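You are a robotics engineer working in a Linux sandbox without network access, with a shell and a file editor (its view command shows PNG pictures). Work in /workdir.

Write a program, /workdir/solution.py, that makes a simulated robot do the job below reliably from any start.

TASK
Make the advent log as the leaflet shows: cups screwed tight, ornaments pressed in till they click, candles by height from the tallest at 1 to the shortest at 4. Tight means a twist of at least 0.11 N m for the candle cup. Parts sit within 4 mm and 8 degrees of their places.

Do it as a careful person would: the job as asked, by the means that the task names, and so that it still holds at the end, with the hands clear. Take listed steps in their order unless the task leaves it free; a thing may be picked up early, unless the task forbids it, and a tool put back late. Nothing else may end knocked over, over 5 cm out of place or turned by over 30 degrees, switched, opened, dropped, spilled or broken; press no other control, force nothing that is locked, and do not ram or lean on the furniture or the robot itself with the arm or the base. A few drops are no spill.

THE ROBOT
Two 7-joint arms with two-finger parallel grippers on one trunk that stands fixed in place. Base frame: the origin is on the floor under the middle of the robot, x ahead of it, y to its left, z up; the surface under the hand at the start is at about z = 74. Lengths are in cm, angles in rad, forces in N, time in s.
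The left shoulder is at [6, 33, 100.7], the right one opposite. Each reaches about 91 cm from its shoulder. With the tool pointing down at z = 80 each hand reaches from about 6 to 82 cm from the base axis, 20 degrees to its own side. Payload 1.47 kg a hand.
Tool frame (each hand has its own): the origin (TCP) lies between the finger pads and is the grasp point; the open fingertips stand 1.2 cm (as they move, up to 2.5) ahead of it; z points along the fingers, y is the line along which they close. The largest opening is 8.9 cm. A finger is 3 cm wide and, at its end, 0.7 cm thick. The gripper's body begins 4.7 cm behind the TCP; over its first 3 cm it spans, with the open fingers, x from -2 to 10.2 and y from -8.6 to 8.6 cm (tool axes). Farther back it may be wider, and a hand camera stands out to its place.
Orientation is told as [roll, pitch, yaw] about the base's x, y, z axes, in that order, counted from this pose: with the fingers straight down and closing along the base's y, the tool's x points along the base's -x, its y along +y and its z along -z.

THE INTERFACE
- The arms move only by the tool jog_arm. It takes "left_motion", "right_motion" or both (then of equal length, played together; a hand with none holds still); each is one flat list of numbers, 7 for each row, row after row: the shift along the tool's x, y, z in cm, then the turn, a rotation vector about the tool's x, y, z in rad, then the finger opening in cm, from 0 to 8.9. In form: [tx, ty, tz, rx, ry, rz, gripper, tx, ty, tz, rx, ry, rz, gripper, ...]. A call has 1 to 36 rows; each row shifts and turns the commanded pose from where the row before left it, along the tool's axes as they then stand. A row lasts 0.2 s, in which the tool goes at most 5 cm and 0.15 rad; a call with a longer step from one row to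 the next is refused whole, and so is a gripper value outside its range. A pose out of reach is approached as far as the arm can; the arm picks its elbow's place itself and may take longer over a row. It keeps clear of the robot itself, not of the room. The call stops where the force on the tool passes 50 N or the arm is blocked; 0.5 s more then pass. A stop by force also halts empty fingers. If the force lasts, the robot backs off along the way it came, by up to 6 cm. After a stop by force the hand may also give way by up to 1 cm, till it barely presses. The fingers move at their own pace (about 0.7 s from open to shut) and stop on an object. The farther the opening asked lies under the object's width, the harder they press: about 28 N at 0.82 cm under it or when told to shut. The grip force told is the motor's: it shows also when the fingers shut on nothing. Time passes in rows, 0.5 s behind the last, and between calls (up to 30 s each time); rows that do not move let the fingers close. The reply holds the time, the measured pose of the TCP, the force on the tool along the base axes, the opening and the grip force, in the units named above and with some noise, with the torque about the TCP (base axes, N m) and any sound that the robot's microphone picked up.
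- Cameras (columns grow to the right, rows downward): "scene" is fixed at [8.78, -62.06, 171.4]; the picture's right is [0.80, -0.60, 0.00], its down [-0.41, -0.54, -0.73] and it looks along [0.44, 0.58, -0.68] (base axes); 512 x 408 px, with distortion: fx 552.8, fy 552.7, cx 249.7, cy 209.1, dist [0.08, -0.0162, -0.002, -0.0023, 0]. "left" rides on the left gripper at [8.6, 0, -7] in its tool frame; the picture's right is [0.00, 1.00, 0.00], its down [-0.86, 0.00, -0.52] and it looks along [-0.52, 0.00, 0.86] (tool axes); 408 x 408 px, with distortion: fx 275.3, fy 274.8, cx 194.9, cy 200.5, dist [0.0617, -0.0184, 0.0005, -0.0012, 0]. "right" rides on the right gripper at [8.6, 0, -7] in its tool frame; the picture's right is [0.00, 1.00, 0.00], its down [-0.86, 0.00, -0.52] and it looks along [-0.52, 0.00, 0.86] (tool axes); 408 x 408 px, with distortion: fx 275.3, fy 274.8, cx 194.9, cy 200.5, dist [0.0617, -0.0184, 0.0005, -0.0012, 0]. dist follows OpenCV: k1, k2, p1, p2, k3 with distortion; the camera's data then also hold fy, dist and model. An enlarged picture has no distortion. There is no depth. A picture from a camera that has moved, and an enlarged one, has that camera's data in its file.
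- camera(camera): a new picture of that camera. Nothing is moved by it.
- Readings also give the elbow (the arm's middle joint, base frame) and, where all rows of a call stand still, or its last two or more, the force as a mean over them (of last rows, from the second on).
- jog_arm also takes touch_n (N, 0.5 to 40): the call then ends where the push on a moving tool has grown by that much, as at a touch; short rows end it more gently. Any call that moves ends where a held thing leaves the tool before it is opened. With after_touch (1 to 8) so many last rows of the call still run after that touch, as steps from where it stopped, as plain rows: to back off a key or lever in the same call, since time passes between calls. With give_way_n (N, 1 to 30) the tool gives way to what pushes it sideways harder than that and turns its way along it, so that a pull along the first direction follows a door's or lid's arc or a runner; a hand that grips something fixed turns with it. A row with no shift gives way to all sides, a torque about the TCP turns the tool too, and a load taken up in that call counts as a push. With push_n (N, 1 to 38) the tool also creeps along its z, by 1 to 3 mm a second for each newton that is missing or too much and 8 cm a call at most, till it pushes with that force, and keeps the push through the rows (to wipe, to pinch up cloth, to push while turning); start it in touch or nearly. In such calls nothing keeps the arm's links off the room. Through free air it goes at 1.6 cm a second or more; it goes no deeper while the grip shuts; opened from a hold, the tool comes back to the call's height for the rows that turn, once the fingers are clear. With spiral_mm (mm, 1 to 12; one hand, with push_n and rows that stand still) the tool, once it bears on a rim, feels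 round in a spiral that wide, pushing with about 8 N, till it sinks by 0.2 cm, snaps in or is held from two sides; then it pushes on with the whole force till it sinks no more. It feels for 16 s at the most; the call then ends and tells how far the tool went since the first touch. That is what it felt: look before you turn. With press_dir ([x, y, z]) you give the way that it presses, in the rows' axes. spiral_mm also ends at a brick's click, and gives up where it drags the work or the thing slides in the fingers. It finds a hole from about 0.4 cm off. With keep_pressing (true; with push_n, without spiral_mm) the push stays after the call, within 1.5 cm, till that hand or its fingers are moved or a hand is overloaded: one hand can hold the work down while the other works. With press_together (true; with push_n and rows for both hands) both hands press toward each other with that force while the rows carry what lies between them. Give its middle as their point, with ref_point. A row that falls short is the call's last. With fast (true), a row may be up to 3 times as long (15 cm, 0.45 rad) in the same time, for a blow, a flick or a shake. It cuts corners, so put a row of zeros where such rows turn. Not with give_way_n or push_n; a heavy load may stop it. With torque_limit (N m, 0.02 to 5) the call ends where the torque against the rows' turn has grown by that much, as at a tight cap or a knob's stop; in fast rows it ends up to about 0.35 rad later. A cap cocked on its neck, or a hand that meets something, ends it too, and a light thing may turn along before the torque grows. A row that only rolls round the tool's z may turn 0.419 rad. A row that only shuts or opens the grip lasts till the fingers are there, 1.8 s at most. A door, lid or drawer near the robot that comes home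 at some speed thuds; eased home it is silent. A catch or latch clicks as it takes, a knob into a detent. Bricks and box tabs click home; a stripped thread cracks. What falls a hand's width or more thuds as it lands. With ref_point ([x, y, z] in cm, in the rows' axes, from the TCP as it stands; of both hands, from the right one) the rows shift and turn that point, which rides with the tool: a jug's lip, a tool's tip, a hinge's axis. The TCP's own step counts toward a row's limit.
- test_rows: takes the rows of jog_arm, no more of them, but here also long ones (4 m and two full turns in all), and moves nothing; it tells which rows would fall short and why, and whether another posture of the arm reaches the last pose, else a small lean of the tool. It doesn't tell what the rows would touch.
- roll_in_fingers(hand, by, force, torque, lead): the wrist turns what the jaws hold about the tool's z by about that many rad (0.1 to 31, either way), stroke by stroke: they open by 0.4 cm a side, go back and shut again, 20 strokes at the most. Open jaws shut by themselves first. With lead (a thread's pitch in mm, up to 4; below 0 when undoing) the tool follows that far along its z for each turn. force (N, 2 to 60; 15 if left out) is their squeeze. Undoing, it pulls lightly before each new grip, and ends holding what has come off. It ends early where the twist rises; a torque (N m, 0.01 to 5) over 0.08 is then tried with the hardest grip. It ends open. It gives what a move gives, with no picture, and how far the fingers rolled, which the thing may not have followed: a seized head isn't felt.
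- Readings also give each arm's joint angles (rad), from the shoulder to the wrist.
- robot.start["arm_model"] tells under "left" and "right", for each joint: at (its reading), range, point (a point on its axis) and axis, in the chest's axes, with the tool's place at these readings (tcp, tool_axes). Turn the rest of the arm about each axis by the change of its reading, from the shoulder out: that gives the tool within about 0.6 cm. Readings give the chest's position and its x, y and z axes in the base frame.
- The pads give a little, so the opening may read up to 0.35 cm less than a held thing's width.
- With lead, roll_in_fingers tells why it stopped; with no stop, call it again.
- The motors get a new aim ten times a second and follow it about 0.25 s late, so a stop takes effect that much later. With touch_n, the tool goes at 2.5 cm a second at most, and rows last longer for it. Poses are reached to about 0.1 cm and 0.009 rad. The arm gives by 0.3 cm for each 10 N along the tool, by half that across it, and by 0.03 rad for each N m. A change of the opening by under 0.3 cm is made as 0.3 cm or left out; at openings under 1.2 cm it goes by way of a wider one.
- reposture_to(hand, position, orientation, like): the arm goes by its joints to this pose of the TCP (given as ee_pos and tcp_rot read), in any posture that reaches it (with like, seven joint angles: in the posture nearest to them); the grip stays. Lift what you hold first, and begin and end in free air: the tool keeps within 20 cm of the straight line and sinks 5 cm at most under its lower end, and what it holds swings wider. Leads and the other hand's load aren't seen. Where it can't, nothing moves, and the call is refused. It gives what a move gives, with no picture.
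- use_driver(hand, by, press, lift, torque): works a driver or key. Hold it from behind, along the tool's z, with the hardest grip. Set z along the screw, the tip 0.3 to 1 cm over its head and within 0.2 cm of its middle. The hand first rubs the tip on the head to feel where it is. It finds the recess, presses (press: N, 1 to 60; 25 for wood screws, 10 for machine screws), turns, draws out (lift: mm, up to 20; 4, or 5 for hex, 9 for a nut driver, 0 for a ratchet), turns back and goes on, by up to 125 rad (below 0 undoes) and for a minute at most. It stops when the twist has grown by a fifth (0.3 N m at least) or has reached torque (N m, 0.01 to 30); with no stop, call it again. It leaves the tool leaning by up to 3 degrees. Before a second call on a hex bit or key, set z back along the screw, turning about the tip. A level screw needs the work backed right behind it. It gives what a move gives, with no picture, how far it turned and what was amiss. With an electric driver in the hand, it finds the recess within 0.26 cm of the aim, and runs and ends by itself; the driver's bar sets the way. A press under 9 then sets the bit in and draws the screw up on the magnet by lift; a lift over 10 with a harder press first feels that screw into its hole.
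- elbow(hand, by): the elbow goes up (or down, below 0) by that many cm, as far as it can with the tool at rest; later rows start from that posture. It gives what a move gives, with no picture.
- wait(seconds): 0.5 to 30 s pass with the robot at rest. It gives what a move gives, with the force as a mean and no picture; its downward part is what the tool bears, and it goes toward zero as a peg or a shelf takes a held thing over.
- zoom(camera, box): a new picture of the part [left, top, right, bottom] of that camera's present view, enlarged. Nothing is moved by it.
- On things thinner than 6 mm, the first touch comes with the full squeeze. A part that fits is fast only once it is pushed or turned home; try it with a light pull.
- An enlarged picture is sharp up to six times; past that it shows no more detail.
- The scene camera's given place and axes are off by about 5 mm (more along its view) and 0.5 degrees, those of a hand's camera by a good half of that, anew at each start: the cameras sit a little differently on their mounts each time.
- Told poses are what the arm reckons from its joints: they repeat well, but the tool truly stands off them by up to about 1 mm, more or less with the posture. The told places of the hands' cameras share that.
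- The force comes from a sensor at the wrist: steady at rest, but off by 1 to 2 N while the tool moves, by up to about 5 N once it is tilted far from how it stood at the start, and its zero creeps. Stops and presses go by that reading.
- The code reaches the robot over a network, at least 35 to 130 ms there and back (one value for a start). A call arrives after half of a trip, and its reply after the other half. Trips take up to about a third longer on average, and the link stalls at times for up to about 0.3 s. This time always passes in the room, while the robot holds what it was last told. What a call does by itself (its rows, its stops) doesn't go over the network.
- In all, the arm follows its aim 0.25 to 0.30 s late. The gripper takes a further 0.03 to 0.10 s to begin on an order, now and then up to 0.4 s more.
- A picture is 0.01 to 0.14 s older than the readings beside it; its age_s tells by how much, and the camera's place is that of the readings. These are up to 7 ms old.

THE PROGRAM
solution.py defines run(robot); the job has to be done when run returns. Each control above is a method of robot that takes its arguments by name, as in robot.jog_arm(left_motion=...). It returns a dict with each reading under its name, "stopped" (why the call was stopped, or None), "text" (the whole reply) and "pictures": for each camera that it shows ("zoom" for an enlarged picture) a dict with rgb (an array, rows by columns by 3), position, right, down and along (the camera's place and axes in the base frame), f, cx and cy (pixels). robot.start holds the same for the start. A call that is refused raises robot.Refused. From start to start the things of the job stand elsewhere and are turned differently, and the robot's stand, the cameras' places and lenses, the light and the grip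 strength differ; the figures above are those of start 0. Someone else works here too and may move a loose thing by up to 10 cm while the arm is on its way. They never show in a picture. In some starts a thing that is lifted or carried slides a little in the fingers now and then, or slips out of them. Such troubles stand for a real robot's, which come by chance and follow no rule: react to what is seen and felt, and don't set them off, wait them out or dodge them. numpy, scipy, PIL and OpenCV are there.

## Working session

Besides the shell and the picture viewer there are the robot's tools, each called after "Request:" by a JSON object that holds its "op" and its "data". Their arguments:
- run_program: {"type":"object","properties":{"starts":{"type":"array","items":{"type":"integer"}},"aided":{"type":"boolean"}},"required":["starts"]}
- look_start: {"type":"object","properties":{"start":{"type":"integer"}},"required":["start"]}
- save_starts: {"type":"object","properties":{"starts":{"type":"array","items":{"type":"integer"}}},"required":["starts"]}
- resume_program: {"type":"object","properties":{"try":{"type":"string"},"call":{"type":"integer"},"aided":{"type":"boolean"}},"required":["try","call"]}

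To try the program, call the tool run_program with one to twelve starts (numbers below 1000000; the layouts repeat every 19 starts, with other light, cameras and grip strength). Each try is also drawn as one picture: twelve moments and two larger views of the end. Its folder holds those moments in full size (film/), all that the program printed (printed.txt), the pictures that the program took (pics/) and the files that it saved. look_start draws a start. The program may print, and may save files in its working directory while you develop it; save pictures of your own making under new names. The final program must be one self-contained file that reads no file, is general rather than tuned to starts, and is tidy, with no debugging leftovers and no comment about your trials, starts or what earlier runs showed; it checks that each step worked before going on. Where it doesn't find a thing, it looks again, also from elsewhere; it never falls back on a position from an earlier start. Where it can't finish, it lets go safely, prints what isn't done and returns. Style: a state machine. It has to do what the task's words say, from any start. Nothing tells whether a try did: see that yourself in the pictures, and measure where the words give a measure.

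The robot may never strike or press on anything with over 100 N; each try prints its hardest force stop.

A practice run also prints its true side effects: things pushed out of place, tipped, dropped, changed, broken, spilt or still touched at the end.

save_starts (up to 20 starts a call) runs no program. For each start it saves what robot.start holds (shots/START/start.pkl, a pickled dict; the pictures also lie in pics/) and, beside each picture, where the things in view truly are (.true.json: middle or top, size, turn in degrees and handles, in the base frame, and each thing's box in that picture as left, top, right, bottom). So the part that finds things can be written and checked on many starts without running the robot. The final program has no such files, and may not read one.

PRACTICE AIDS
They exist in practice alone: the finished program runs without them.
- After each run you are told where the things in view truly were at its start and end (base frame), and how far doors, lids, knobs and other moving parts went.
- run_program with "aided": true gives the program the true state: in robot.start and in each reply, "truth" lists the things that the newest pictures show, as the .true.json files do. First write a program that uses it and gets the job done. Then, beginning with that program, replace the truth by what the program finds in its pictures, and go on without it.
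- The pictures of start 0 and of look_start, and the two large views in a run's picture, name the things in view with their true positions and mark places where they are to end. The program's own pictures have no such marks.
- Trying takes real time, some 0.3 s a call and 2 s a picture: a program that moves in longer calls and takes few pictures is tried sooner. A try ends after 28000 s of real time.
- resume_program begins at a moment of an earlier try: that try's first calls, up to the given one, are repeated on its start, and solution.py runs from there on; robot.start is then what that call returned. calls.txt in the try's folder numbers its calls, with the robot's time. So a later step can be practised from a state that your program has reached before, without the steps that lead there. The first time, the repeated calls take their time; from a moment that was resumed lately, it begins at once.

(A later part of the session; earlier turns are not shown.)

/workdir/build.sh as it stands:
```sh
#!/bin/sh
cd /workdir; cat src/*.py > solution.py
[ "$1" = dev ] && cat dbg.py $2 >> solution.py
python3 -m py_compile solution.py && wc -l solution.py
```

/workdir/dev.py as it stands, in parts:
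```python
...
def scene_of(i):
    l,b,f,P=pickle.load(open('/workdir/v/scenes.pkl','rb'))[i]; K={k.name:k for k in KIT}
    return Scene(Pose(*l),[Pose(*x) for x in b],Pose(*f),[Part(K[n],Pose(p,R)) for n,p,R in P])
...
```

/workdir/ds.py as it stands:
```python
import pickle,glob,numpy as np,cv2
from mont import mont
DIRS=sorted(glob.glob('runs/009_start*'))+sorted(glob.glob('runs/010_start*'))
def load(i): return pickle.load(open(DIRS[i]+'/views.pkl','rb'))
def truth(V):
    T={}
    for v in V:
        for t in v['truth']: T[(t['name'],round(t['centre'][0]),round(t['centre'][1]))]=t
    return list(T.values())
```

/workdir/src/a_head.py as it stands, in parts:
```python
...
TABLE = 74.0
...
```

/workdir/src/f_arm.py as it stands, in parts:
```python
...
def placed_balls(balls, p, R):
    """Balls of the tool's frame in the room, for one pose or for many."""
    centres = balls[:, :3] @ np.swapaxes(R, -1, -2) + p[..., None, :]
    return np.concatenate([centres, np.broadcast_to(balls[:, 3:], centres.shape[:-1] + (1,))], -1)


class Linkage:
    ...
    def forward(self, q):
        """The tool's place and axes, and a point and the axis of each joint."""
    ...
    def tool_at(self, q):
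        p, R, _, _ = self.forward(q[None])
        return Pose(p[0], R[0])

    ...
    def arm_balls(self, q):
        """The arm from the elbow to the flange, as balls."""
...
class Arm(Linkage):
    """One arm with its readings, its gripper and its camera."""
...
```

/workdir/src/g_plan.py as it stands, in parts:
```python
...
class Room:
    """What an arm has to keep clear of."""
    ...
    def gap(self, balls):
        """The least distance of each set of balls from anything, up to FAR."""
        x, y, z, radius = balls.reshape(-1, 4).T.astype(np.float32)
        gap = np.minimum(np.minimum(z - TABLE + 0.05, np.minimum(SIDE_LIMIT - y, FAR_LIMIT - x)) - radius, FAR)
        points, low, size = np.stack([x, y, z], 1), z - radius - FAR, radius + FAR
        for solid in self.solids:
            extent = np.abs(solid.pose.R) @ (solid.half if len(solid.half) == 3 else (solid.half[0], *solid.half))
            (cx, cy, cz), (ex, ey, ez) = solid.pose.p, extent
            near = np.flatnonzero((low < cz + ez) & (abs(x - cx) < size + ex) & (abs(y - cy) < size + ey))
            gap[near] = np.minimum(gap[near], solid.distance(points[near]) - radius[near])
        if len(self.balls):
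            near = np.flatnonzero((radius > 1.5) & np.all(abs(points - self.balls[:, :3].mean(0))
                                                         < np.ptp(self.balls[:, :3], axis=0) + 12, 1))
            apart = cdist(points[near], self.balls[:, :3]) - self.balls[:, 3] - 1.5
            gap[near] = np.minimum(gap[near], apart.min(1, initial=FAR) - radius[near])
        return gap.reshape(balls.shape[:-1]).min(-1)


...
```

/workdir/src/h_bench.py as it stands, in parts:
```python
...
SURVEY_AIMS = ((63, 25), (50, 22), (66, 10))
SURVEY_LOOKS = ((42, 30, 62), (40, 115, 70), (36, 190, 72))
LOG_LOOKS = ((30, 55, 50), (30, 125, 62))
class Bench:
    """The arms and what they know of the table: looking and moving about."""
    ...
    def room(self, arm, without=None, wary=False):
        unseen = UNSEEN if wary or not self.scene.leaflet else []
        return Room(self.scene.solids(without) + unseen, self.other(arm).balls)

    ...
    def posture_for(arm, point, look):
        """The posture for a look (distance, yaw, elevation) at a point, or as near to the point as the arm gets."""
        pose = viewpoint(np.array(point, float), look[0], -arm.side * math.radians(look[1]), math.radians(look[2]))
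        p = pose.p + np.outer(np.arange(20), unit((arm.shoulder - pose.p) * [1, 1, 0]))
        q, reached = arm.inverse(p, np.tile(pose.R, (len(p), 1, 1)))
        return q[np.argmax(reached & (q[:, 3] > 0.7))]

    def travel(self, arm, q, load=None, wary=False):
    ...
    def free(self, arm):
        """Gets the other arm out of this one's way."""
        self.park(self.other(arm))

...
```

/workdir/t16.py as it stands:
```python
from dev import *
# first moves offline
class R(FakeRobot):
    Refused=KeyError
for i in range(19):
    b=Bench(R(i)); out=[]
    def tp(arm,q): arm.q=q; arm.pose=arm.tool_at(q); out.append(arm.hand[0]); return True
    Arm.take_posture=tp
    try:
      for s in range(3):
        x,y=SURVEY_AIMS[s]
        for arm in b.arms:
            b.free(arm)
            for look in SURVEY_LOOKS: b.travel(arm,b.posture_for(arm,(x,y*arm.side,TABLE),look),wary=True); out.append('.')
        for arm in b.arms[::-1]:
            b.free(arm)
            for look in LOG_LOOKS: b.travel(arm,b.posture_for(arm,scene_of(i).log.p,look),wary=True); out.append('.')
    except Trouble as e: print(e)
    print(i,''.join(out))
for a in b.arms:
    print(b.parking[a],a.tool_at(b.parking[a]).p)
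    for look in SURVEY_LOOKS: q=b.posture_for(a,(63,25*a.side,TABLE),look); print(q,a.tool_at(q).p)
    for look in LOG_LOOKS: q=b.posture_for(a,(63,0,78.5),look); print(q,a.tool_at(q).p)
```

```bash
cd /workdir; cat > t17.py <<'E'
from dev import *
import dev
class R(FakeRobot):
    Refused=KeyError
fw=dev.find_way
def f(arm,room,a,b,hand):
    w=fw(arm,room,a,b,hand)
    if w is None:
        path=np.linspace(a,b,12); p,Rr,_,_=arm.forward(path)
        print(arm.hand,a,b,p[0],p[-1])
        for nm,r in (('sol',Room(room.solids)),('balls',Room([],room.balls))): print('  ',nm,r.gap(placed_balls(hand,p,Rr)).round(1),r.gap(arm.arm_balls(path)).round(1))
    return w
dev.find_way=f
for i in (0,1,7,9,17):
    b=Bench(R(i)); out=[]
    def tp(arm,q): arm.q=q; arm.pose=arm.tool_at(q); out.append(arm.hand[0]); return True
    Arm.take_posture=tp
    try:
      for s in range(3):
        x,y=SURVEY_AIMS[s]
        for arm in b.arms:
            b.free(arm)
            for look in SURVEY_LOOKS: b.travel(arm,b.posture_for(arm,(x,y*arm.side,TABLE),look),wary=True); out.append('.')
        for arm in b.arms[::-1]:
            b.free(arm)
            for look in LOG_LOOKS: b.travel(arm,b.posture_for(arm,scene_of(i).log.p,look),wary=True); out.append('.')
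    except Trouble as e: print(e)
    print(i,''.join(out))
E
python3 t17.py
```

```text
right [0.503 0.448 0.    1.505 0.077 1.052 2.651] [ 0.52   0.811  0.     0.838 -0.057  1.487  1.485] [60.545 -1.456 95.873] [65.111 -0.721 97.513]
   sol [4. 4. 4. 4. 4. 4. 4. 4. 4. 4. 4. 4.] [4. 4. 4. 4. 4. 4. 4. 4. 4. 4. 4. 4.]
   balls [-0.6 -0.6 -0.6 -0.6 -0.6 -0.6 -0.6 -0.6 -0.6 -0.6 -0.6 -0.6] [-1. -1. -1. -2. -2. -2. -2. -2. -2. -2. -2. -2.]
right [ 0.192 -0.894  0.     2.618  0.258  1.082  2.465] [ 0.52   0.811  0.     0.838 -0.057  1.487  1.485] [ 35.441 -22.559 105.385] [65.111 -0.721 97.513]
   sol [4. 4. 4. 4. 4. 4. 4. 4. 4. 4. 4. 4.] [4. 4. 4. 4. 4. 4. 4. 4. 4. 4. 4. 4.]
   balls [ 4.   4.   4.   4.   4.   4.   4.   4.   0.9 -0.6 -0.6 -0.6] [ 4.  4.  4.  4.  4.  4.  4.  4.  4. -1. -2. -2.]
no free way for the right arm
0 rl.l.l.lr.r.r.r.
right [ 1.107 -0.539 -0.435  2.115 -0.218  1.525 -2.405] [ 0.192 -0.894  0.     2.618  0.258  1.082  2.465] [ 35.412 -16.68  109.587] [ 35.441 -22.559 105.385]
   sol [4. 4. 4. 4. 4. 4. 4. 4. 4. 4. 4. 4.] [4. 4. 4. 4. 4. 4. 4. 4. 4. 4. 4. 4.]
   balls [-0.6 -0.6 -0.6 -0.6 -0.6 -0.6 -0.6 -0.6 -0.6 -0.6 -0.6 -0.6] [-2. -2. -2. -2. -2. -2. -2. -2. -2. -2. -2. -2.]
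right [ 1.107 -0.539 -0.435  2.115 -0.218  1.525 -2.405] [ 0.192 -0.894  0.     2.618  0.258  1.082  2.465] [ 35.412 -16.68  109.587] [ 35.441 -22.559 105.385]
   sol [4. 4. 4. 4. 4. 4. 4. 4. 4. 4. 4. 4.] [4. 4. 4. 4. 4. 4. 4. 4. 4. 4. 4. 4.]
   balls [-0.6 -0.6 -0.6 -0.6 -0.6 -0.6 -0.6 -0.6 -0.6 -0.6 -0.6 -0.6] [-2. -2. -2. -2. -2. -2. -2. -2. -2. -2. -2. -2.]
no free way for the right arm
1 
right [ 0.139  0.317  0.     1.623  0.01   0.97  -0.04 ] [0.662 0.103 0.    1.982 0.056 0.91  2.813] [ 67.289 -24.244  99.454] [47.26   0.264 95.873]
   sol [4. 4. 4. 4. 4. 4. 4. 4. 4. 4. 4. 4.] [4. 4. 4. 4. 4. 4. 4. 4. 4. 4. 4. 4.]
   balls [ 4.   4.   4.   4.   4.   4.   0.9  0.9 -0.6 -0.6 -0.6 -0.6] [ 4.  4.  4.  4.  4.  4.  4.  4.  4. -1. -1. -1.]
right [ 0.191 -0.894  0.     2.617  0.258  1.083  2.464] [0.662 0.103 0.    1.982 0.056 0.91  2.813] [ 35.441 -22.559 105.385] [47.26   0.264 95.873]
   sol [4. 4. 4. 4. 4. 4. 4. 4. 4. 4. 4. 4.] [4. 4. 4. 4. 4. 4. 4. 4. 4. 4. 4. 4.]
   balls [ 4.   4.   4.   4.   4.   4.   4.   4.   0.9 -0.2 -0.6 -0.6] [ 4.  4.  4.  4.  4.  4.  4.  4.  4.  4. -1. -1.]
no free way for the right arm
7 rl.l.l.lr.r.r.
right [ 0.507  0.851  0.     0.769 -0.056  1.516  1.47 ] [ 0.191 -0.894  0.     2.618  0.258  1.083  2.465] [65.982 -1.235 97.513] [ 35.441 -22.559 105.385]
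   sol [4. 4. 4. 4. 4. 4. 4. 4. 4. 4. 4. 4.] [4. 4. 4. 4. 4. 4. 4. 4. 4. 4. 4. 4.]
   balls [-0.6 -0.6 -0.6  0.9  4.   4.   4.   4.   4.   4.   4.   4. ] [-2. -2. -1.  4.  4.  4.  4.  4.  4.  4.  4.  4.]
right [ 0.507  0.851  0.     0.769 -0.056  1.516  1.47 ] [ 0.191 -0.894  0.     2.618  0.258  1.083  2.465] [65.982 -1.235 97.513] [ 35.441 -22.559 105.385]
   sol [4. 4. 4. 4. 4. 4. 4. 4. 4. 4. 4. 4.] [4. 4. 4. 4. 4. 4. 4. 4. 4. 4. 4. 4.]
   balls [-0.6 -0.6 -0.6  0.9  4.   4.   4.   4.   4.   4.   4.   4. ] [-2. -2. -1.  4.  4.  4.  4.  4.  4.  4.  4.  4.]
no free way for the right arm
9 rl.l.l.lr.r.r.r.r.
left [ 0.38   0.814  0.     0.835 -0.055  1.48   1.344] [ 0.337  0.222  0.     1.556 -0.011  1.419  2.957] [69.262  9.194 97.513] [ 56.018  15.763 103.609]
   sol [4. 4. 4. 4. 4. 4. 4. 4. 4. 4. 4. 4.] [4. 4. 4. 4. 4. 4. 4. 4. 4. 4. 4. 4.]
   balls [0.9 0.9 0.9 0.9 4.  4.  4.  4.  4.  4.  4.  4. ] [4. 4. 4. 4. 4. 4. 4. 4. 4. 4. 4. 4.]
left [ 0.38   0.814  0.     0.835 -0.055  1.48   1.344] [ 0.192 -0.893  0.     2.617  0.258  1.082  2.465] [69.262  9.194 97.513] [ 35.441  22.559 105.385]
   sol [4. 4. 4. 4. 4. 4. 4. 4. 4. 4. 4. 4.] [4. 4. 4. 4. 4. 4. 4. 4. 4. 4. 4. 4.]
   balls [0.9 0.9 4.  4.  4.  4.  4.  4.  4.  4.  4.  4. ] [4. 4. 4. 4. 4. 4. 4. 4. 4. 4. 4. 4.]
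no free way for the left arm
17 rl.l.l.lr.r.r.r.r.rl.l.l.l.l.lr.r.r.r.r.rl.l.
```

```bash
cd /workdir; sed -i 's/apart.min(1, initial=FAR) - radius\[near\]/apart.min(1) - radius[near]/' src/g_plan.py; python3 t17.py; python3 t16.py | head -24
```

```text
0 rl.l.l.lr.r.r.r.r.rl.l.l.l.l.lr.r.r.r.r.rl.l.l.l.l.lr.r.r.r.r.rl.l.
1 rl.l.l.lr.r.r.r.r.rl.l.l.l.l.lr.r.r.r.r.rl.l.l.l.l.lr.r.r.r.r.rl.l.
7 rl.l.l.lr.r.r.r.r.rl.l.l.l.l.lr.r.r.r.r.rl.l.l.l.l.lr.r.r.r.r.rl.l.
9 rl.l.l.lr.r.r.r.r.rl.l.l.l.l.lr.r.r.r.r.rl.l.l.l.l.lr.r.r.r.r.rl.l.
17 rl.l.l.lr.r.r.r.r.rl.l.l.l.l.lr.r.r.r.r.rl.l.l.l.l.lr.r.r.r.r.rl.l.
0 rl.l.l.lr.r.r.r.r.rl.l.l.l.l.lr.r.r.r.r.rl.l.l.l.l.lr.r.r.r.r.rl.l.
1 rl.l.l.lr.r.r.r.r.rl.l.l.l.l.lr.r.r.r.r.rl.l.l.l.l.lr.r.r.r.r.rl.l.
2 rl.l.l.lr.r.r.r.r.rl.l.l.l.l.lr.r.r.r.r.rl.l.l.l.l.lr.r.r.r.r.rl.l.
3 rl.l.l.lr.r.r.r.r.rl.l.l.l.l.lr.r.r.r.r.rl.l.l.l.l.lr.r.r.r.r.rl.l.
4 rl.l.l.lr.r.r.r.r.rl.l.l.l.l.lr.r.r.r.r.rl.l.l.l.l.lr.r.r.r.r.rl.l.
5 rl.l.l.lr.r.r.r.r.rl.l.l.l.l.lr.r.r.r.r.rl.l.l.l.l.lr.r.r.r.r.rl.l.
6 rl.l.l.lr.r.r.r.r.rl.l.l.l.l.lr.r.r.r.r.rl.l.l.l.l.lr.r.r.r.r.rl.l.
7 rl.l.l.lr.r.r.r.r.rl.l.l.l.l.lr.r.r.r.r.rl.l.l.l.l.lr.r.r.r.r.rl.l.
8 rl.l.l.lr.r.r.r.r.rl.l.l.l.l.lr.r.r.r.r.rl.l.l.l.l.lr.r.r.r.r.rl.l.
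9 rl.l.l.lr.r.r.r.r.rl.l.l.l.l.lr.r.r.r.r.rl.l.l.l.l.lr.r.r.r.r.rl.l.
10 rl.l.l.lr.r.r.r.r.rl.l.l.l.l.lr.r.r.r.r.rl.l.l.l.l.lr.r.r.r.r.rl.l.
11 rl.l.l.lr.r.r.r.r.rl.l.l.l.l.lr.r.r.r.r.rl.l.l.l.l.lr.r.r.r.r.rl.l.
12 rl.l.l.lr.r.r.r.r.rl.l.l.l.l.lr.r.r.r.r.rl.l.l.l.l.lr.r.r.r.r.rl.l.
13 rl.l.l.lr.r.r.r.r.rl.l.l.l.l.lr.r.r.r.r.rl.l.l.l.l.lr.r.r.r.r.rl.l.
14 rl.l.l.lr.r.r.r.r.rl.l.l.l.l.lr.r.r.r.r.rl.l.l.l.l.lr.r.r.r.r.rl.l.
15 rl.l.l.lr.r.r.r.r.rl.l.l.l.l.lr.r.r.r.r.rl.l.l.l.l.lr.r.r.r.r.rl.l.
16 rl.l.l.lr.r.r.r.r.rl.l.l.l.l.lr.r.r.r.r.rl.l.l.l.l.lr.r.r.r.r.rl.l.
17 rl.l.l.lr.r.r.r.r.rl.l.l.l.l.lr.r.r.r.r.rl.l.l.l.l.lr.r.r.r.r.rl.l.
18 rl.l.l.lr.r.r.r.r.rl.l.l.l.l.lr.r.r.r.r.rl.l.l.l.l.lr.r.r.r.r.rl.l.
[ 0.192 -0.893  0.     2.617  0.258  1.082  2.465] [ 35.441  22.559 105.385]
[ 0.06   0.013  0.     1.816 -0.026  1.363  2.684] [ 53.018  30.763 103.609]
[ 0.104  0.367  0.     1.407 -0.192  1.308  1.282] [ 65.793  30.99  103.045]
[ 0.14   0.317  0.     1.623  0.01   0.97  -0.04 ] [67.289 24.244 99.454]
[0.427 0.25  0.    1.787 0.094 0.975 2.561] [57.427  7.96  95.873]
```

```bash
cd /workdir; ./build.sh dev
```

```text
1990 solution.py
```

Request:
{"op": "run_program", "data": {"starts": [0,4,16], "aided": true}}

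```text
start 0: the program ran to its end; ended at 417 s after 343 calls; force stops 0; side effects: none; picture: runs/011_start0/film.png
truly, at the start (base frame, cm): log slice middle [66.1, 6.5, 76.6], turned -88.0 degrees; tallest candle middle [71.6, 31.5, 80.6], turned 86.0 degrees; tall candle middle [71.2, 25.6, 79.4], turned 86.0 degrees; short candle middle [76.9, 33.9, 77.7], turned -1.0 degrees; shortest candle middle [65.1, 32.0, 76.9], turned 86.0 degrees; candle cup middle [57.9, 41.0, 77.0], turned 76.0 degrees; candle cup middle [58.6, 24.2, 77.0], turned -83.0 degrees; candle cup middle [72.7, -10.5, 77.0], turned 92.0 degrees; candle cup middle [76.2, -24.9, 77.0], turned -107.0 degrees; frosted cone middle [59.7, -11.0, 77.2], turned -88.0 degrees; frosted cone middle [66.6, -22.7, 77.2], turned -88.0 degrees; wooden toadstool middle [66.2, -10.7, 76.8], turned -88.0 degrees; wooden toadstool middle [60.2, -23.0, 76.8], turned -88.0 degrees; star pick middle [72.9, -16.5, 79.9], turned -88.0 degrees; two-hook tree half middle [70.3, -69.9, 85.0], turned -90.0 degrees
truly, at the end (base frame, cm): log slice middle [66.0, 6.5, 76.6], turned -88.0 degrees; tallest candle middle [71.6, 31.5, 80.6], turned 86.0 degrees; tall candle middle [71.2, 25.6, 79.4], turned 86.0 degrees; short candle middle [76.9, 33.9, 77.7], turned -1.0 degrees; shortest candle middle [65.1, 32.0, 76.9], turned 86.0 degrees; candle cup middle [57.9, 41.0, 77.0], turned 76.0 degrees; candle cup middle [61.2, 11.0, 79.9], turned -83.0 degrees; candle cup middle [70.9, 1.9, 80.2], turned 118.0 degrees; candle cup middle [61.5, 1.6, 79.9], turned -71.0 degrees; frosted cone middle [59.7, -11.0, 77.2], turned -88.0 degrees; frosted cone middle [66.7, -22.7, 77.2],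 turned -88.0 degrees; wooden toadstool middle [66.2, -10.7, 76.8], turned -88.0 degrees; wooden toadstool middle [60.2, -23.0, 76.8], turned -88.0 degrees; star pick middle [72.9, -16.5, 79.9], turned -88.0 degrees; advent log leaflet middle [93.2, 2.5, 87.3], turned -91.0 degrees; candle board middle [65.1, 32.0, 74.8], turned -94.0 degrees
screw: no way to get above the cup 2
screw: no way to get above the cup 2
screw: no way to get above the cup 2
screw: no way to get above the cup 2
t 417 cpu 32

start 4: the program ran to its end; ended at 596 s after 446 calls; force stops 0; side effects: none; picture: runs/011_start4/film.png
truly, at the start (base frame, cm): log slice middle [62.3, 3.2, 76.6], turned -12.0 degrees; tallest candle middle [75.4, 29.9, 80.6], turned 92.0 degrees; tall candle middle [75.6, 23.9, 79.4], turned 92.0 degrees; short candle middle [75.3, 35.9, 78.1], turned 92.0 degrees; shortest candle middle [68.9, 29.7, 76.9], turned 92.0 degrees; candle cup middle [63.9, 33.5, 77.0], turned -23.0 degrees; candle cup middle [60.0, 25.1, 77.0], turned -143.0 degrees; candle cup middle [72.3, -15.0, 77.0], turned 90.0 degrees; candle cup middle [79.5, -28.6, 75.4], turned 84.0 degrees; frosted cone middle [59.3, -15.0, 77.2], turned -90.0 degrees; frosted cone middle [46.2, -19.6, 75.5], turned -80.0 degrees; wooden toadstool middle [65.8, -15.0, 76.8], turned -90.0 degrees; wooden toadstool middle [55.9, -35.1, 76.1], turned -142.0 degrees; star pick middle [72.3, -21.0, 79.9], turned -90.0 degrees; pick board middle [65.8, -21.0, 74.8], turned -90.0 degrees
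truly, at the end (base frame, cm): log slice middle [62.2, 3.1, 76.6], turned -13.0 degrees; tallest candle middle [75.4, 29.9, 80.6], turned 92.0 degrees; tall candle middle [75.6, 23.9, 79.4], turned 92.0 degrees; short candle middle [75.3, 35.9, 78.1], turned 92.0 degrees; shortest candle middle [68.9, 29.7, 76.9], turned 92.0 degrees; candle cup middle [67.8, 6.7, 79.9], turned -36.0 degrees; candle cup middle [56.6, -0.5, 79.9], turned -162.0 degrees; candle cup middle [58.6, 8.7, 79.9], turned 120.0 degrees; candle cup middle [39.9, -8.0, 75.4], turned 11.0 degrees; frosted cone middle [59.3, -15.0, 77.2], turned -90.0 degrees; frosted cone middle [46.2, -19.6, 75.5], turned -80.0 degrees; wooden toadstool middle [65.8, -15.0, 76.8], turned -90.0 degrees; wooden toadstool middle [55.9, -35.1, 76.1], turned -142.0 degrees; star pick middle [72.3, -21.0, 80.0], turned -90.0 degrees; pick board middle [65.8, -21.0, 74.8], turned -90.0 degrees
align: no free way for the right arm
choose: no cup is to be seen
choose: no way to take the cup
choose: no free way for the left arm
t 596 cpu 41

start 16: the program ran to its end; ended at 757 s after 551 calls; force stops 0; side effects: none; picture: runs/011_start16/film.png
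truly, at the start (base frame, cm): log slice middle [59.8, -7.0, 76.6], turned -90.0 degrees; tallest candle middle [67.6, 20.3, 80.6], turned 78.0 degrees; tall candle middle [66.3, 14.4, 79.4], turned 78.0 degrees; short candle middle [68.8, 26.1, 78.1], turned 78.0 degrees; shortest candle middle [61.2, 21.6, 76.9], turned 78.0 degrees; candle cup middle [56.9, 24.9, 77.0], turned 39.0 degrees; candle cup middle [53.5, 10.6, 75.4], turned 175.0 degrees; candle cup middle [69.1, -20.1, 75.9], turned 131.0 degrees; candle cup middle [66.9, -34.8, 77.0], turned 89.0 degrees; frosted cone middle [47.5, -29.7, 75.5], turned 147.0 degrees; frosted cone middle [60.8, -37.0, 77.2], turned -90.0 degrees; wooden toadstool middle [60.8, -25.0, 76.8], turned -90.0 degrees; wooden toadstool middle [54.3, -37.0, 76.8], turned -90.0 degrees; star pick middle [51.4, -20.0, 74.7], turned -67.0 degrees; candle board middle [61.2, 21.6, 74.8], turned -102.0 degrees; pick board middle [60.8, -31.0, 74.8], turned -90.0 degrees
truly, at the end (base frame, cm): log slice middle [59.4, -6.8, 76.6], turned -90.0 degrees; tallest candle middle [67.6, 20.2, 80.6], turned 78.0 degrees; tall candle middle [66.3, 14.4, 79.4], turned 78.0 degrees; short candle middle [68.8, 26.1, 78.1], turned 78.0 degrees; shortest candle middle [61.2, 21.6, 76.9], turned 78.0 degrees; candle cup middle [64.1, -2.1, 79.9], turned 32.0 degrees; candle cup middle [64.1, -11.5, 79.9], turned 85.0 degrees; candle cup middle [54.7, -11.6, 79.9], turned 104.0 degrees; candle cup middle [54.7, -2.2, 79.9], turned 130.0 degrees; frosted cone middle [47.7, -30.2, 75.4], turned -121.0 degrees; frosted cone middle [60.8, -37.0, 77.2], turned -90.0 degrees; wooden toadstool middle [60.8, -25.0, 76.8], turned -90.0 degrees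; wooden toadstool middle [54.3, -37.0, 76.8], turned -90.0 degrees; star pick middle [51.4, -20.0, 74.7], turned -67.0 degrees; pick board middle [60.8, -31.0, 74.8], turned -90.0 degrees
carry: the left arm was stopped on its way
grasp: the cup did not come free
carry: no free way for the left arm
survey: no free way for the left arm
t 757 cpu 36
```

```bash
cd /workdir; ls runs/011_start0 | head -30; head -120 runs/011_start0/dbg.txt | cut -c1-230
```

```text
calls.txt
d001_confirm_cup.jpg
d002_inhand_cup.jpg
d003_confirm_cup.jpg
d004_confirm_cup.jpg
d005_confirm_cup.jpg
d006_inhand_cup.jpg
d007_confirm_cup.jpg
d008_confirm_cup.jpg
d009_confirm_cup.jpg
d010_inhand_cup.jpg
d011_confirm_cup.jpg
d012_confirm_cup.jpg
d013_confirm_cup.jpg
d014_confirm_cup.jpg
d015_confirm_cup.jpg
d016_confirm_cup.jpg
d017_confirm_cup.jpg
d018_confirm_cup.jpg
d019_confirm_cup.jpg
d020_confirm_cup.jpg
dbg.txt
film
film.png
pics
printed.txt
scene_0037.pkl
scene_0078.pkl
scene_0144.pkl
scene_0181.pkl
SURVEY t=0 cpu=0
      #1 2 rep r  [35.43, -22.5, 105.36] [ -0. -24.  45.] F [0.2, 0.2, -0.4] Tz -0.01 w 8.88  
      #2 3 jog l  [25.5, 54.98, 103.23] [ 0.  0. -0.] F [-0.1, -0.1, 0.1] Tz 0.0 w 8.88  
      #3 5 rep l  [52.98, 30.87, 103.64] [  0.   3. -30.] F [0.1, 0.0, -0.1] Tz 0.0 w 8.88  
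      #9 8 rep l  [65.81, 31.09, 103.02] [  -0.   11. -115.] F [0.2, -0.3, 0.0] Tz 0.0 w 8.88  
      #15 10 rep l  [67.27, 24.3, 99.5] [  0.  13. 170.] F [-0.3, -0.1, -0.1] Tz 0.01 w 8.88  
      #21 15 rep l  [35.47, 22.6, 105.4] [ -0. -24. -45.] F [-0.2, -0.1, -0.1] Tz 0.01 w 8.88  
      #22 16 jog r  [35.46, -22.56, 105.37] [  0. -24.  45.] F [0.0, 0.2, -0.1] Tz -0.01 w 8.88  
      #23 18 rep r  [53.01, -30.8, 103.63] [ 0.  3. 30.] F [-0.1, 0.4, -0.3] Tz 0.01 w 8.88  
      #29 20 rep r  [65.81, -30.94, 103.03] [  0.  11. 115.] F [-0.1, 0.3, -0.1] Tz 0.0 w 8.88  
      #35 23 rep r  [67.31, -24.27, 99.47] [   0.   13. -170.] F [-0.3, 0.2, -0.4] Tz -0.01 w 8.88  
      #41 28 rep r  [60.33, -1.03, 95.86] [-0. -9. 55.] F [0.2, 0.0, -0.1] Tz 0.0 w 8.88  
      #43 30 rep r  [64.95, -0.32, 97.54] [  0.   3. 125.] F [0.1, -0.1, 0.1] Tz 0.0 w 8.88  
      #45 33 rep r  [35.44, -22.59, 105.37] [ -0. -24.  45.] F [0.1, 0.2, -0.4] Tz -0.01 w 8.88  
      #46 35 rep l  [60.38, 14.87, 95.84] [  0.  -9. -55.] F [-0.1, 0.1, 0.0] Tz 0.0 w 8.88  
      #48 37 rep l  [69.32, 11.72, 97.56] [  -0.    3. -125.] F [0.0, 0.1, 0.0] Tz -0.01 w 8.88  
  log n 59 moved [ 0.2  -0.39  0.  ] 1.91
  log [66.1   6.51 78.5 ] 1.9 boards 2 leaflet [83.8  2.5 74. ] parts 13 [(array([-0.13,  0.06, -0.67]), array([-0.28,  0.27, -0.35])), (array([-0.16, -0.01, -0.31]), array([-0.11,  0.1 , -0.03]))]
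    toadstool [ 66.19 -10.72  78.2 ] 0
    cup [58.62 24.16 77.  ] 0
    tall candle [71.2  25.56 79.4 ] 0
    cone [ 59.67 -10.98  77.5 ] 0
    shortest candle [65.09 31.98 76.9 ] 0
    tallest candle [71.66 31.49 80.65] 0
    short candle [77.   33.94 77.75] 0
    cup [ 76.17 -24.93  77.  ] 0
    star [ 72.9  -16.47  82.83] 0
    cone [ 66.65 -22.76  77.5 ] 0
    toadstool [ 60.16 -22.94  78.2 ] 0
    cup [ 72.67 -10.47  77.  ] 0
    cup [58.   41.02 77.  ] 0
CHOOSE t=37 cpu=9
  PLAN cup [59. 24. 77.] 0 left -> SLOT [61.2 11.1 78.8] lean 0 w 2.9 hold [0.  0.  3.3] cost 0.2 = 0.2 0.0 0.0
APPROACH t=37 cpu=12
      #50 49 jog l  [69.31, 11.73, 97.53] [  -0.    3. -125.] F [0.0, 0.1, -0.1] Tz -0.01 w 4.4  
      #51 51 rep l  [58.57, 24.11, 85.92] [  -0.    0. -180.] F [0.1, 0.1, 0.0] Tz 0.0 w 4.4  
  confirm d1 cup moved [ 0.02 -0.03  0.  ] c [58.63 24.13 77.  ] err [ 0.03 -0.07  0.  ] tilt 0.0 true 0 [8.39 8.91]
GRASP t=51 cpu=12
      #53 52 jog l  [58.7, 24.18, 83.76] [   0.    0. -179.] F [0.0, -0.1, 0.0] Tz 0.0 w 4.4  
      #54 53 jog l  [58.67, 24.12, 83.8] [  -0.    0. -180.] F [0.2, -0.1, -0.1] Tz 0.0 w 4.4  
      #55 56 jog l {'touch_n': 6} [58.65, 24.13, 78.93] [   0.   -0. -179.] F [0.1, 0.1, -0.1] Tz 0.0 w 4.4  
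      #56 57 jog l  [58.66, 24.13, 78.94] [   0.   -0. -179.] F [0.1, 0.0, 0.1] Tz 0.0 w 2.88  
      #57 59 jog l {'touch_n': 12} [58.6, 24.13, 81.29] [   0.   -0. -179.] F [0.1, -0.1, -0.9] Tz 0.0 w 2.88  
CARRY t=59 cpu=12
      #58 60 rep l  [61.26, 10.98, 87.54] [  0.   0. 167.] F [0.1, 0.0, -0.7] Tz -0.01 w 2.88  
      #59 61 rep l  [61.28, 11.07, 84.55] [  0.   0. 167.] F [0.3, -0.1, -0.9] Tz 0.01 w 2.88  
ALIGN t=61 cpu=12
      #60 66 rep r  [37.86, 11.1, 96.27] [  0. -34.  -0.] F [0.2, 0.0, -0.2] Tz -0.01 w 8.88  
  log n 7 moved [-0.03 -0.06  0.  ] 0.02
  inhand d2 cup foot moved [-0.05 -0.01 -0.12] axis [-1.34 -0.45] yaw 8.1 c [61.19 11.07 82.49] err [-0.01 -0.03 -0.11] tilt 1.4 true 0 [13.93 17.1 ]
      #65 72 rep r  [35.46, -22.56, 105.39] [ -0. -24.  45.] F [0.2, 0.4, -0.2] Tz -0.01 w 8.88  
LOWER t=72 cpu=12
      #66 73 jog l  [61.4, 10.99, 83.27] [  1.  -1. 167.] F [0.2, -0.3, -0.9] Tz 0.0 w 2.88  
      #67 74 jog l  [61.26, 11.07, 83.17] [  1.  -1. 167.] F [0.2, 0.1, -0.7] Tz 0.0 w 2.88  
      #68 76 jog l {'touch_n': 4} [61.31, 11.01, 82.15] [  1.  -1. 167.] F [-0.3, 0.1, -0.3] Tz 0.0 w 2.88 stopped in row 9 (left hand): the force on the tool changed by as much as was asked; the commanded pose now lies on the row
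RELEASE t=76 cpu=12
      #69 77 jog l  [61.31, 11.01, 82.15] [  1.  -1. 167.] F [0.1, 0.0, -0.2] Tz 0.01 w 4.35  
      #70 79 jog l  [61.46, 11.01, 89.16] [  1.  -1. 167.] F [0.2, 0.0, -0.3] Tz 0.0 w 4.35  
  confirm d3 cup moved [ 0.09  0.06 -0.  ] c [61.27 11.05 80.2 ] err [ 0.07 -0.05 -0.  ] tilt 0.0 true 0 [8.8  8.97]
CHOOSE t=79 cpu=12
SCREW t=79 cpu=12
      #72 80 jog l  [61.46, 11.01, 89.14] [  1.  -1. 167.] F [0.2, 0.0, -0.3] Tz 0.0 w 3.96  
      #73 84 rep l  [61.22, 10.95, 86.44] [ -0.   0. -41.] F [0.3, 0.2, -0.3] Tz 0.0 w 3.96  
  confirm d4 cup moved [-0.03  0.05 -0.  ] c [61.24 11.1  80.2 ] err [ 0.04 -0.   -0.  ] tilt 0.0 true 0 [8.7  8.99]
      #75 87 jog l {'touch_n': 6} [61.24, 11.17, 82.44] [ -0.   0. -41.] F [0.1, 0.1, -0.2] Tz 0.0 w 3.96  
      #76 88 jog l  [61.25, 11.16, 82.48] [  0.  -0. -41.] F [0.1, 0.0, -0.2] Tz 0.0 w 3.96  
      #77 88 jog l  [61.27, 11.01, 82.48] [  0.   0. -41.] F [0.0, 0.1, -0.1] Tz 0.0 w 3.96  
      #78 89 jog l  [61.27, 11.03, 82.47] [  0.   0. -41.] F [0.0, 0.0, 0.0] Tz 0.0 w 3.96  
      #79 90 jog l  [61.26, 11.01, 82.48] [ -0.   0. -41.] F [-0.3, -0.2, 0.1] Tz -0.01 w 2.93  
      #80 96 jog l {'torque_limit': 0.06} [61.28, 11.04, 82.39] [ 0. -0. -2.] F [-0.4, 0.0, 2.5] Tz 0.0 w 2.93  
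      #81 98 jog l  [61.24, 11.05, 82.34] [ 0. -0. -2.] F [0.1, 0.1, -0.1] Tz 0.0 w 3.96  
      #82 101 jog l  [61.29, 11.03, 82.34] [  0.   0. -41.] F [0.2, 0.1, -0.1] Tz 0.0 w 4.0  
      #83 102 jog l  [61.21, 11.15, 82.42] [  0.  -0. -41.] F [-0.1, -0.1, -0.2] Tz 0.0 w 3.96  
      #84 103 jog l  [61.22, 11.01, 82.43] [  0.   0. -41.] F [0.2, 0.1, 0.0] Tz -0.01 w 3.96  
      #85 104 jog l  [61.21, 11.01, 82.42] [  0.   0. -41.] F [0.1, -0.1, -0.1] Tz -0.01 w 3.96  
      #86 105 jog l  [61.21, 11.03, 82.48] [  0.   0. -41.] F [0.1, 0.1, -0.1] Tz 0.0 w 2.8  
      #87 112 jog l {'torque_limit': 0.06} [61.22, 11.02, 82.39] [ 0. -0. -2.] F [-0.4, -0.1, 0.0] Tz 0.01 w 2.8  
      #88 113 jog l  [61.22, 11.02, 82.4] [ 0. -0. -2.] F [-0.1, 0.2, 0.0] Tz 0.01 w 4.05  
      #89 116 jog l  [61.25, 11.03, 82.39] [  0.   0. -41.] F [0.2, -0.3, 0.1] Tz 0.01 w 4.05  
      #90 117 jog l  [61.25, 11.1, 82.4] [ -0.   0. -42.] F [-0.1, 0.0, -0.2] Tz 0.01 w 4.05  
      #91 118 jog l  [61.18, 11.14, 82.49] [ -0.   0. -42.] F [-0.1, -0.1, -0.2] Tz 0.01 w 4.05  
      #92 119 jog l  [61.18, 11.14, 82.49] [ -0.   0. -42.] F [0.1, -0.1, -0.1] Tz 0.01 w 4.05  
      #93 120 jog l  [61.14, 11.09, 82.51] [ -0.   0. -41.] F [-1.2, -1.0, 0.4] Tz -0.02 w 2.93  
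      #94 126 jog l {'torque_limit': 0.06} [61.12, 11.05, 82.38] [-0.  0. -2.] F [-2.1, -0.8, 2.2] Tz 0.03 w 2.93  
      #95 127 jog l  [61.18, 11.11, 82.3] [-0.  0. -2.] F [0.4, 0.0, -0.1] Tz 0.01 w 4.0  
      #96 130 jog l  [61.23, 11.11, 82.38] [ -0.  -0. -41.] F [0.2, -0.3, 0.3] Tz 0.01 w 4.0  
      #97 131 jog l  [61.18, 11.15, 82.41] [  0.  -0. -42.] F [0.0, -0.2, 0.0] Tz -0.01 w 4.0  
      #98 132 jog l  [61.28, 11.06, 82.45] [  0.   0. -41.] F [0.2, 0.0, -0.2] Tz 0.01 w 4.0  
      #99 133 jog l  [61.26, 11.06, 82.43] [  0.   0. -41.] F [0.1, 0.2, -0.1] Tz 0.01 w 4.0  
      #100 134 jog l  [61.23, 11.02, 82.45] [  0.   0. -41.] F [-0.8, -0.8, 0.2] Tz 0.0 w 2.93  
      #101 136 jog l {'torque_limit': 0.06} [61.36, 11.16, 82.43] [  -0.    0. -141.] F [3.0, -0.1, -0.1] Tz -0.01 w 2.84 stopped in row 6 (left hand): the torque grew by the amount asked; the commanded pose is now the measured on
      #102 140 jog l {'torque_limit': np.float64(0.14)} [61.36, 11.11, 82.43] [  -0.    0. -157.] F [0.9, -0.1, 0.0] Tz -0.13 w 2.84 stopped in row 8 (left hand): the torque grew by the amount asked; the commanded pose is now the 
      #103 141 jog l  [61.35, 11.09, 82.44] [  -0.    0. -157.] F [0.6, -0.2, 0.1] Tz -0.13 w 2.84  
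      #104 142 jog l  [61.35, 11.09, 82.43] [  -0.    0. -156.] F [0.2, 0.0, 0.0] Tz 0.01 w 4.05  
      #105 142 jog l  [61.35, 11.09, 82.44] [  -0.    0. -156.] F [0.2, 0.1, 0.0] Tz 0.01 w 4.05  
      #106 144 jog l  [61.26, 11.07, 89.48] [  -0.    0. -156.] F [0.1, -0.2, -0.2] Tz 0.0 w 4.05  
CHOOSE t=144 cpu=13
  PLAN cup [ 76. -25.  77.] 0 right -> SLOT [61.5  1.6 78.8] lean 7 w 2.9 hold [0.07 0.   3.3 ] cost 0.4 = 0.4 0.0 0.0
APPROACH t=144 cpu=14
      #107 148 rep l  [35.41, 22.61, 105.35] [  0. -24. -45.] F [0.0, -0.2, -0.1] Tz 0.02 w 4.05  
      #108 150 jog r  [35.46, -22.55, 105.39] [ -0. -24.  45.] F [0.0, 0.1, -0.3] Tz 0.0 w 4.44  
      #109 153 rep r  [75.27, -24.85, 85.85] [ -0.   7. 171.] F [-0.1, 0.0, -0.2] Tz 0.0 w 4.44  
  confirm d5 cup moved [0.1 0.  0. ] c [ 76.27 -24.93  77.  ] err [ 0.07 -0.03  0.  ] tilt 0.0 true 0 [7.57 8.37]
GRASP t=153 cpu=14
      #111 154 jog r  [75.62, -24.83, 83.79] [  0.   7. 171.] F [0.1, 0.3, -0.1] Tz 0.0 w 4.44  
      #112 155 jog r  [75.6, -24.85, 83.72] [ -0.   7. 171.] F [-0.4, 0.3, -0.1] Tz 0.0 w 4.44  
      #113 157 jog r {'touch_n': 6} [76.23, -24.91, 78.89] [ -0.   7. 171.] F [-0.1, 0.1, -0.1] Tz 0.0 w 4.44  
      #114 159 jog r  [76.17, -24.87, 78.93] [  0.   7. 171.] F [-0.6, 0.1, 1.9] Tz 0.01 w 2.88  
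      #115 160 jog r {'touch_n': 12} [76.12, -24.89, 81.24] [  0.   7. 171.] F [-0.4, 0.2, -0.9] Tz 0.0 w 2.88  
CARRY t=160 cpu=14
      #116 162 rep r  [76.13, -24.82, 96.23] [  0.   7. 171.] F [0.0, 0.4, -1.2] Tz -0.01 w 2.88  
      #117 163 rep r  [61.53, 1.5, 84.43] [  -0.    7. -163.] F [0.2, -0.1, -1.3] Tz 0.01 w 2.88  
ALIGN t=163 cpu=14
      #118 169 rep l  [38.29, 1.48, 96.09] [  0. -34.   0.] F [-0.2, -0.6, -0.3] Tz 0.07 w 4.05  
  log n 12 moved [0.01 0.05 0.  ] -0.34
  inhand d6 cup foot moved [-0.    0.1   0.04] axis [1.09 1.6 ] yaw -6.3 c [61.67  1.64 82.54] err [ 0.07  0.04 -0.06] tilt 1.9 true 1 [13.6  16.37]
      #123 174 rep l  [35.46, 22.59, 105.39] [  0. -24. -45.] F [-0.1, -0.1, -0.2] Tz 0.02 w 4.05  
LOWER t=174 cpu=14
      #124 175 jog r  [61.29, 1.49, 83.13] [  -1.    8. -163.] F [-0.2, 0.3, -1.2] Tz -0.01 w 2.88  
      #125 176 jog r  [61.29, 1.51, 83.13] [  -1.    8. -163.] F [-0.2, 0.3, -0.9] Tz -0.01 w 2.88  
```

```bash
cd /workdir; grep -h -o "stopped in row.*" runs/011_start*/dbg.txt | sed 's/row [0-9]*//; s/(left hand)//; s/(right hand)//' | sort | uniq -c | cut -c1-400; grep -v "^      #" runs/011_start4/dbg.txt | grep -v "^[A-Z]* t=" | cut -c1-200 | awk '!/^    [a-z]/ || /cup/'
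```

```text
      1 stopped in  : it sank and bears again, or is held from two sides; the commanded pose is now the measured one ['the left tool went since the first touch: [-0.12, -0.29, -0.49]']
     11 stopped in  : the force on the tool changed by as much as was asked; the commanded pose now lies on the row's line, as far along as the tool got 
      1 stopped in  : the held thing left the tool; the commanded pose is now the measured one 
     27 stopped in  : the torque grew by the amount asked; the commanded pose is now the measured one 
  log n 62 moved [0.   0.05 0.  ] -0.54
  log [62.3   3.15 78.5 ] 77.5 boards 2 leaflet [83.35  4.15 74.  ] parts 13 [(array([ 0.12, -0.02, -0.01]), array([-0.04, -0.2 , -0.04])), (array([-0.05, -0.13, -0.06]), array([-0.24, -0.1 , -0.27]))
    cup [59.95 25.15 77.  ] 0
    cup [63.88 33.52 77.  ] 0
    cup [ 79.51 -28.66  75.54] 82
    cup [ 72.27 -15.    77.  ] 0
  examine d1 cup c [ 79.45 -28.64  75.41] err [-0.05 -0.04  0.01] tilt 86.7 true 86 [16.79 18.53]
  PLAN cup [60. 25. 77.] 0 left -> SLOT [58.7  8.8 78.8] lean 0 w 2.9 hold [0.  0.  3.3] cost 0.2 = 0.2 0.0 0.0
  confirm d2 cup moved [ 0.07 -0.13  0.  ] c [60.02 25.02 77.  ] err [ 0.02 -0.08  0.  ] tilt 0.0 true 0 [9.01 9.12]
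  !! align Trouble('no free way for the right arm')
  log n 66 moved [-0.02  0.02  0.  ] 0.04
  log [62.28  3.12 78.5 ] 77.5 boards 2 leaflet [83.5  -0.05 74.  ] parts 11 [(array([ 0.12, -0.02, -0.01]), array([-0.04, -0.2 , -0.04])), (array([-0.05, -0.13, -0.06]), array([-0.24, -0.1 , -0.27]))
    cup [ 72.2 -15.1  77. ] 0
    cup [63.92 33.55 77.  ] 0
    cup [59.99 25.1  77.  ] 0
  PLAN cup [ 72. -15.  77.] 0 right -> SLOT [58.7  8.7 78.8] lean 0 w 2.9 hold [0.  0.  3.3] cost 0.2 = 0.2 0.0 0.0
  confirm d3 cup moved [0.12 0.03 0.  ] c [ 72.32 -15.07  77.  ] err [ 0.02 -0.07  0.  ] tilt 0.0 true 0 [8.85 9.04]
  log n 9 moved [-0.1  -0.09  0.  ] -0.19
  inhand d4 cup foot moved [-0.09 -0.06 -0.09] axis [-0.09  0.82] yaw -0.0 c [58.61  8.69 82.45] err [-0.09 -0.01 -0.05] tilt 0.8 true 0 [13.74 17.11]
  confirm d5 cup moved [ 0.08  0.04 -0.  ] c [58.72  8.72 80.2 ] err [ 0.02  0.02 -0.  ] tilt 0.0 true 0 [8.59 8.86]
  confirm d6 cup moved [-0.    0.05 -0.  ] c [58.71  8.77 80.2 ] err [ 0.01  0.07 -0.  ] tilt 0.0 true 0 [8.56 9.02]
  PLAN cup [64. 34. 77.] 0 left -> SLOT [67.8  6.6 78.8] lean 0 w 2.9 hold [0.  0.  3.3] cost 0.2 = 0.2 0.0 0.0
  confirm d7 cup moved [-0.08  0.06  0.  ] c [63.84 33.61 77.  ] err [-0.06  0.11  0.  ] tilt 0.0 true 0 [8.96 9.  ]
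  log n 11 moved [0.09 0.16 0.  ] 0.32
  inhand d8 cup foot moved [-0.05  0.08  0.05] axis [1.17 2.78] yaw 0.9 c [67.78  6.67 82.63] err [-0.02  0.17 -0.07] tilt 3.0 true 2 [15.66 17.06]
  confirm d9 cup moved [-0.02 -0.14 -0.  ] c [67.85  6.74 80.2 ] err [-0.05  0.04 -0.  ] tilt 0.0 true 0 [8.79 9.01]
  confirm d10 cup moved [ 0.12  0.01 -0.  ] c [67.97  6.75 80.2 ] err [ 0.07  0.05 -0.  ] tilt 0.0 true 0 [8.8  9.08]
  PLAN cup [60. 25. 77.] 0 left -> SLOT [56.7 -0.4 78.8] lean 0 w 2.9 hold [0.  0.  3.3] cost 0.2 = 0.2 0.0 -0.0
  confirm d11 cup moved [-0.03  0.11  0.  ] c [59.96 25.2  77.  ] err [-0.04  0.1   0.  ] tilt 0.0 true 0 [7.84 8.81]
  log n 12 moved [ 0.01 -0.03  0.  ] -0.11
  inhand d12 cup foot moved [0.05 0.09 0.02] axis [1.68 0.85] yaw 3.5 c [56.71 -0.22 82.61] err [0.01 0.08 0.01] tilt 1.9 true 1 [7.45 9.94]
  confirm d13 cup moved [-0.1  -0.09 -0.  ] c [56.63 -0.44 80.2 ] err [ 0.03  0.06 -0.  ] tilt 0.0 true 0 [8.89 9.03]
  confirm d14 cup moved [-0.08  0.02 -0.  ] c [56.56 -0.42 80.2 ] err [-0.04  0.08 -0.  ] tilt 0.0 true 0 [8.64 9.04]
  !! choose Trouble('no cup is to be seen')
  log n 74 moved [-0.01  0.06  0.  ] -0.07
  confirm d15 cup moved [-0.01  0.02  0.  ] c [58.61  8.69 79.9 ] err [ 0.01 -0.01  0.  ] tilt 0.0 true 0 [34.81 36.67]
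  confirm d16 cup moved [-0.03  0.01  0.  ] c [67.76  6.64 79.9 ] err [-0.04 -0.06  0.  ] tilt 0.0 true 0 [26.04 35.83]
  confirm d17 cup moved [-0.04  0.06  0.  ] c [56.54 -0.44 79.9 ] err [-0.06  0.06  0.  ] tilt 0.0 true 0 [32.47 36.97]
  log [62.19  3.06 78.5 ] 77.4 boards 2 leaflet [83.2  4.3 74. ] parts 12 [(array([ 0.12, -0.02, -0.01]), array([-0.04, -0.2 , -0.04])), (array([-0.05, -0.13, -0.06]), array([-0.24, -0.1 , -0.27]))]
    cup [58.62  8.67 79.9 ] 0
    cup [67.8   6.63 79.9 ] 0
    cup [56.58 -0.5  79.9 ] 0
    cup [ 79.55 -28.54  75.56] 174
  examine d18 cup c [ 79.24 -28.57  75.94] err [-0.26  0.03  0.54] tilt 152.5 true 86 [ 9.99 17.86]
  !! choose Trouble('no way to take the cup')
  log n 55 moved [-0.03 -0.01  0.  ] -0.08
  confirm d19 cup moved [-0.01  0.01  0.  ] c [58.6   8.72 79.9 ] err [0.   0.02 0.  ] tilt 0.0 true 0 [35.06 36.79]
  confirm d20 cup moved [-0.03  0.01  0.  ] c [67.75  6.67 79.9 ] err [-0.05 -0.03  0.  ] tilt 0.0 true 0 [26.39 35.74]
  confirm d21 cup moved [-0.02  0.04  0.  ] c [56.54 -0.42 79.9 ] err [-0.06  0.08  0.  ] tilt 0.0 true 0 [32.78 36.87]
  log [62.17  3.09 78.5 ] 77.4 boards 2 leaflet [83.35  4.3  74.  ] parts 13 [(array([ 0.12, -0.02, -0.01]), array([-0.04, -0.2 , -0.04])), (array([-0.05, -0.13, -0.06]), array([-0.24, -0.1 , -0.27]))
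    cup [58.61  8.71 79.9 ] 0
    cup [67.78  6.65 79.9 ] 0
    cup [56.55 -0.46 79.9 ] 0
    cup [ 79.49 -28.71  75.53] 82
  examine d22 cup c [ 79.54 -28.59  75.31] err [ 0.04  0.01 -0.09] tilt 89.7 true 86 [16.06 17.82]
  PLAN cup [ 80. -29.  75.] 90 right -> lie [40.  -6.6 75.3] lean 103 w 2.9 hold [1.85 0.   2.27] cost 3.7 = 2.7 0.6 0.3
  confirm d23 cup moved [-0.04 -0.09 -0.11] c [ 79.5  -28.65  75.32] err [ 0.   -0.05 -0.08] tilt 84.6 true 86 [7.84 8.6 ]
  !! choose Trouble('no free way for the left arm')
```

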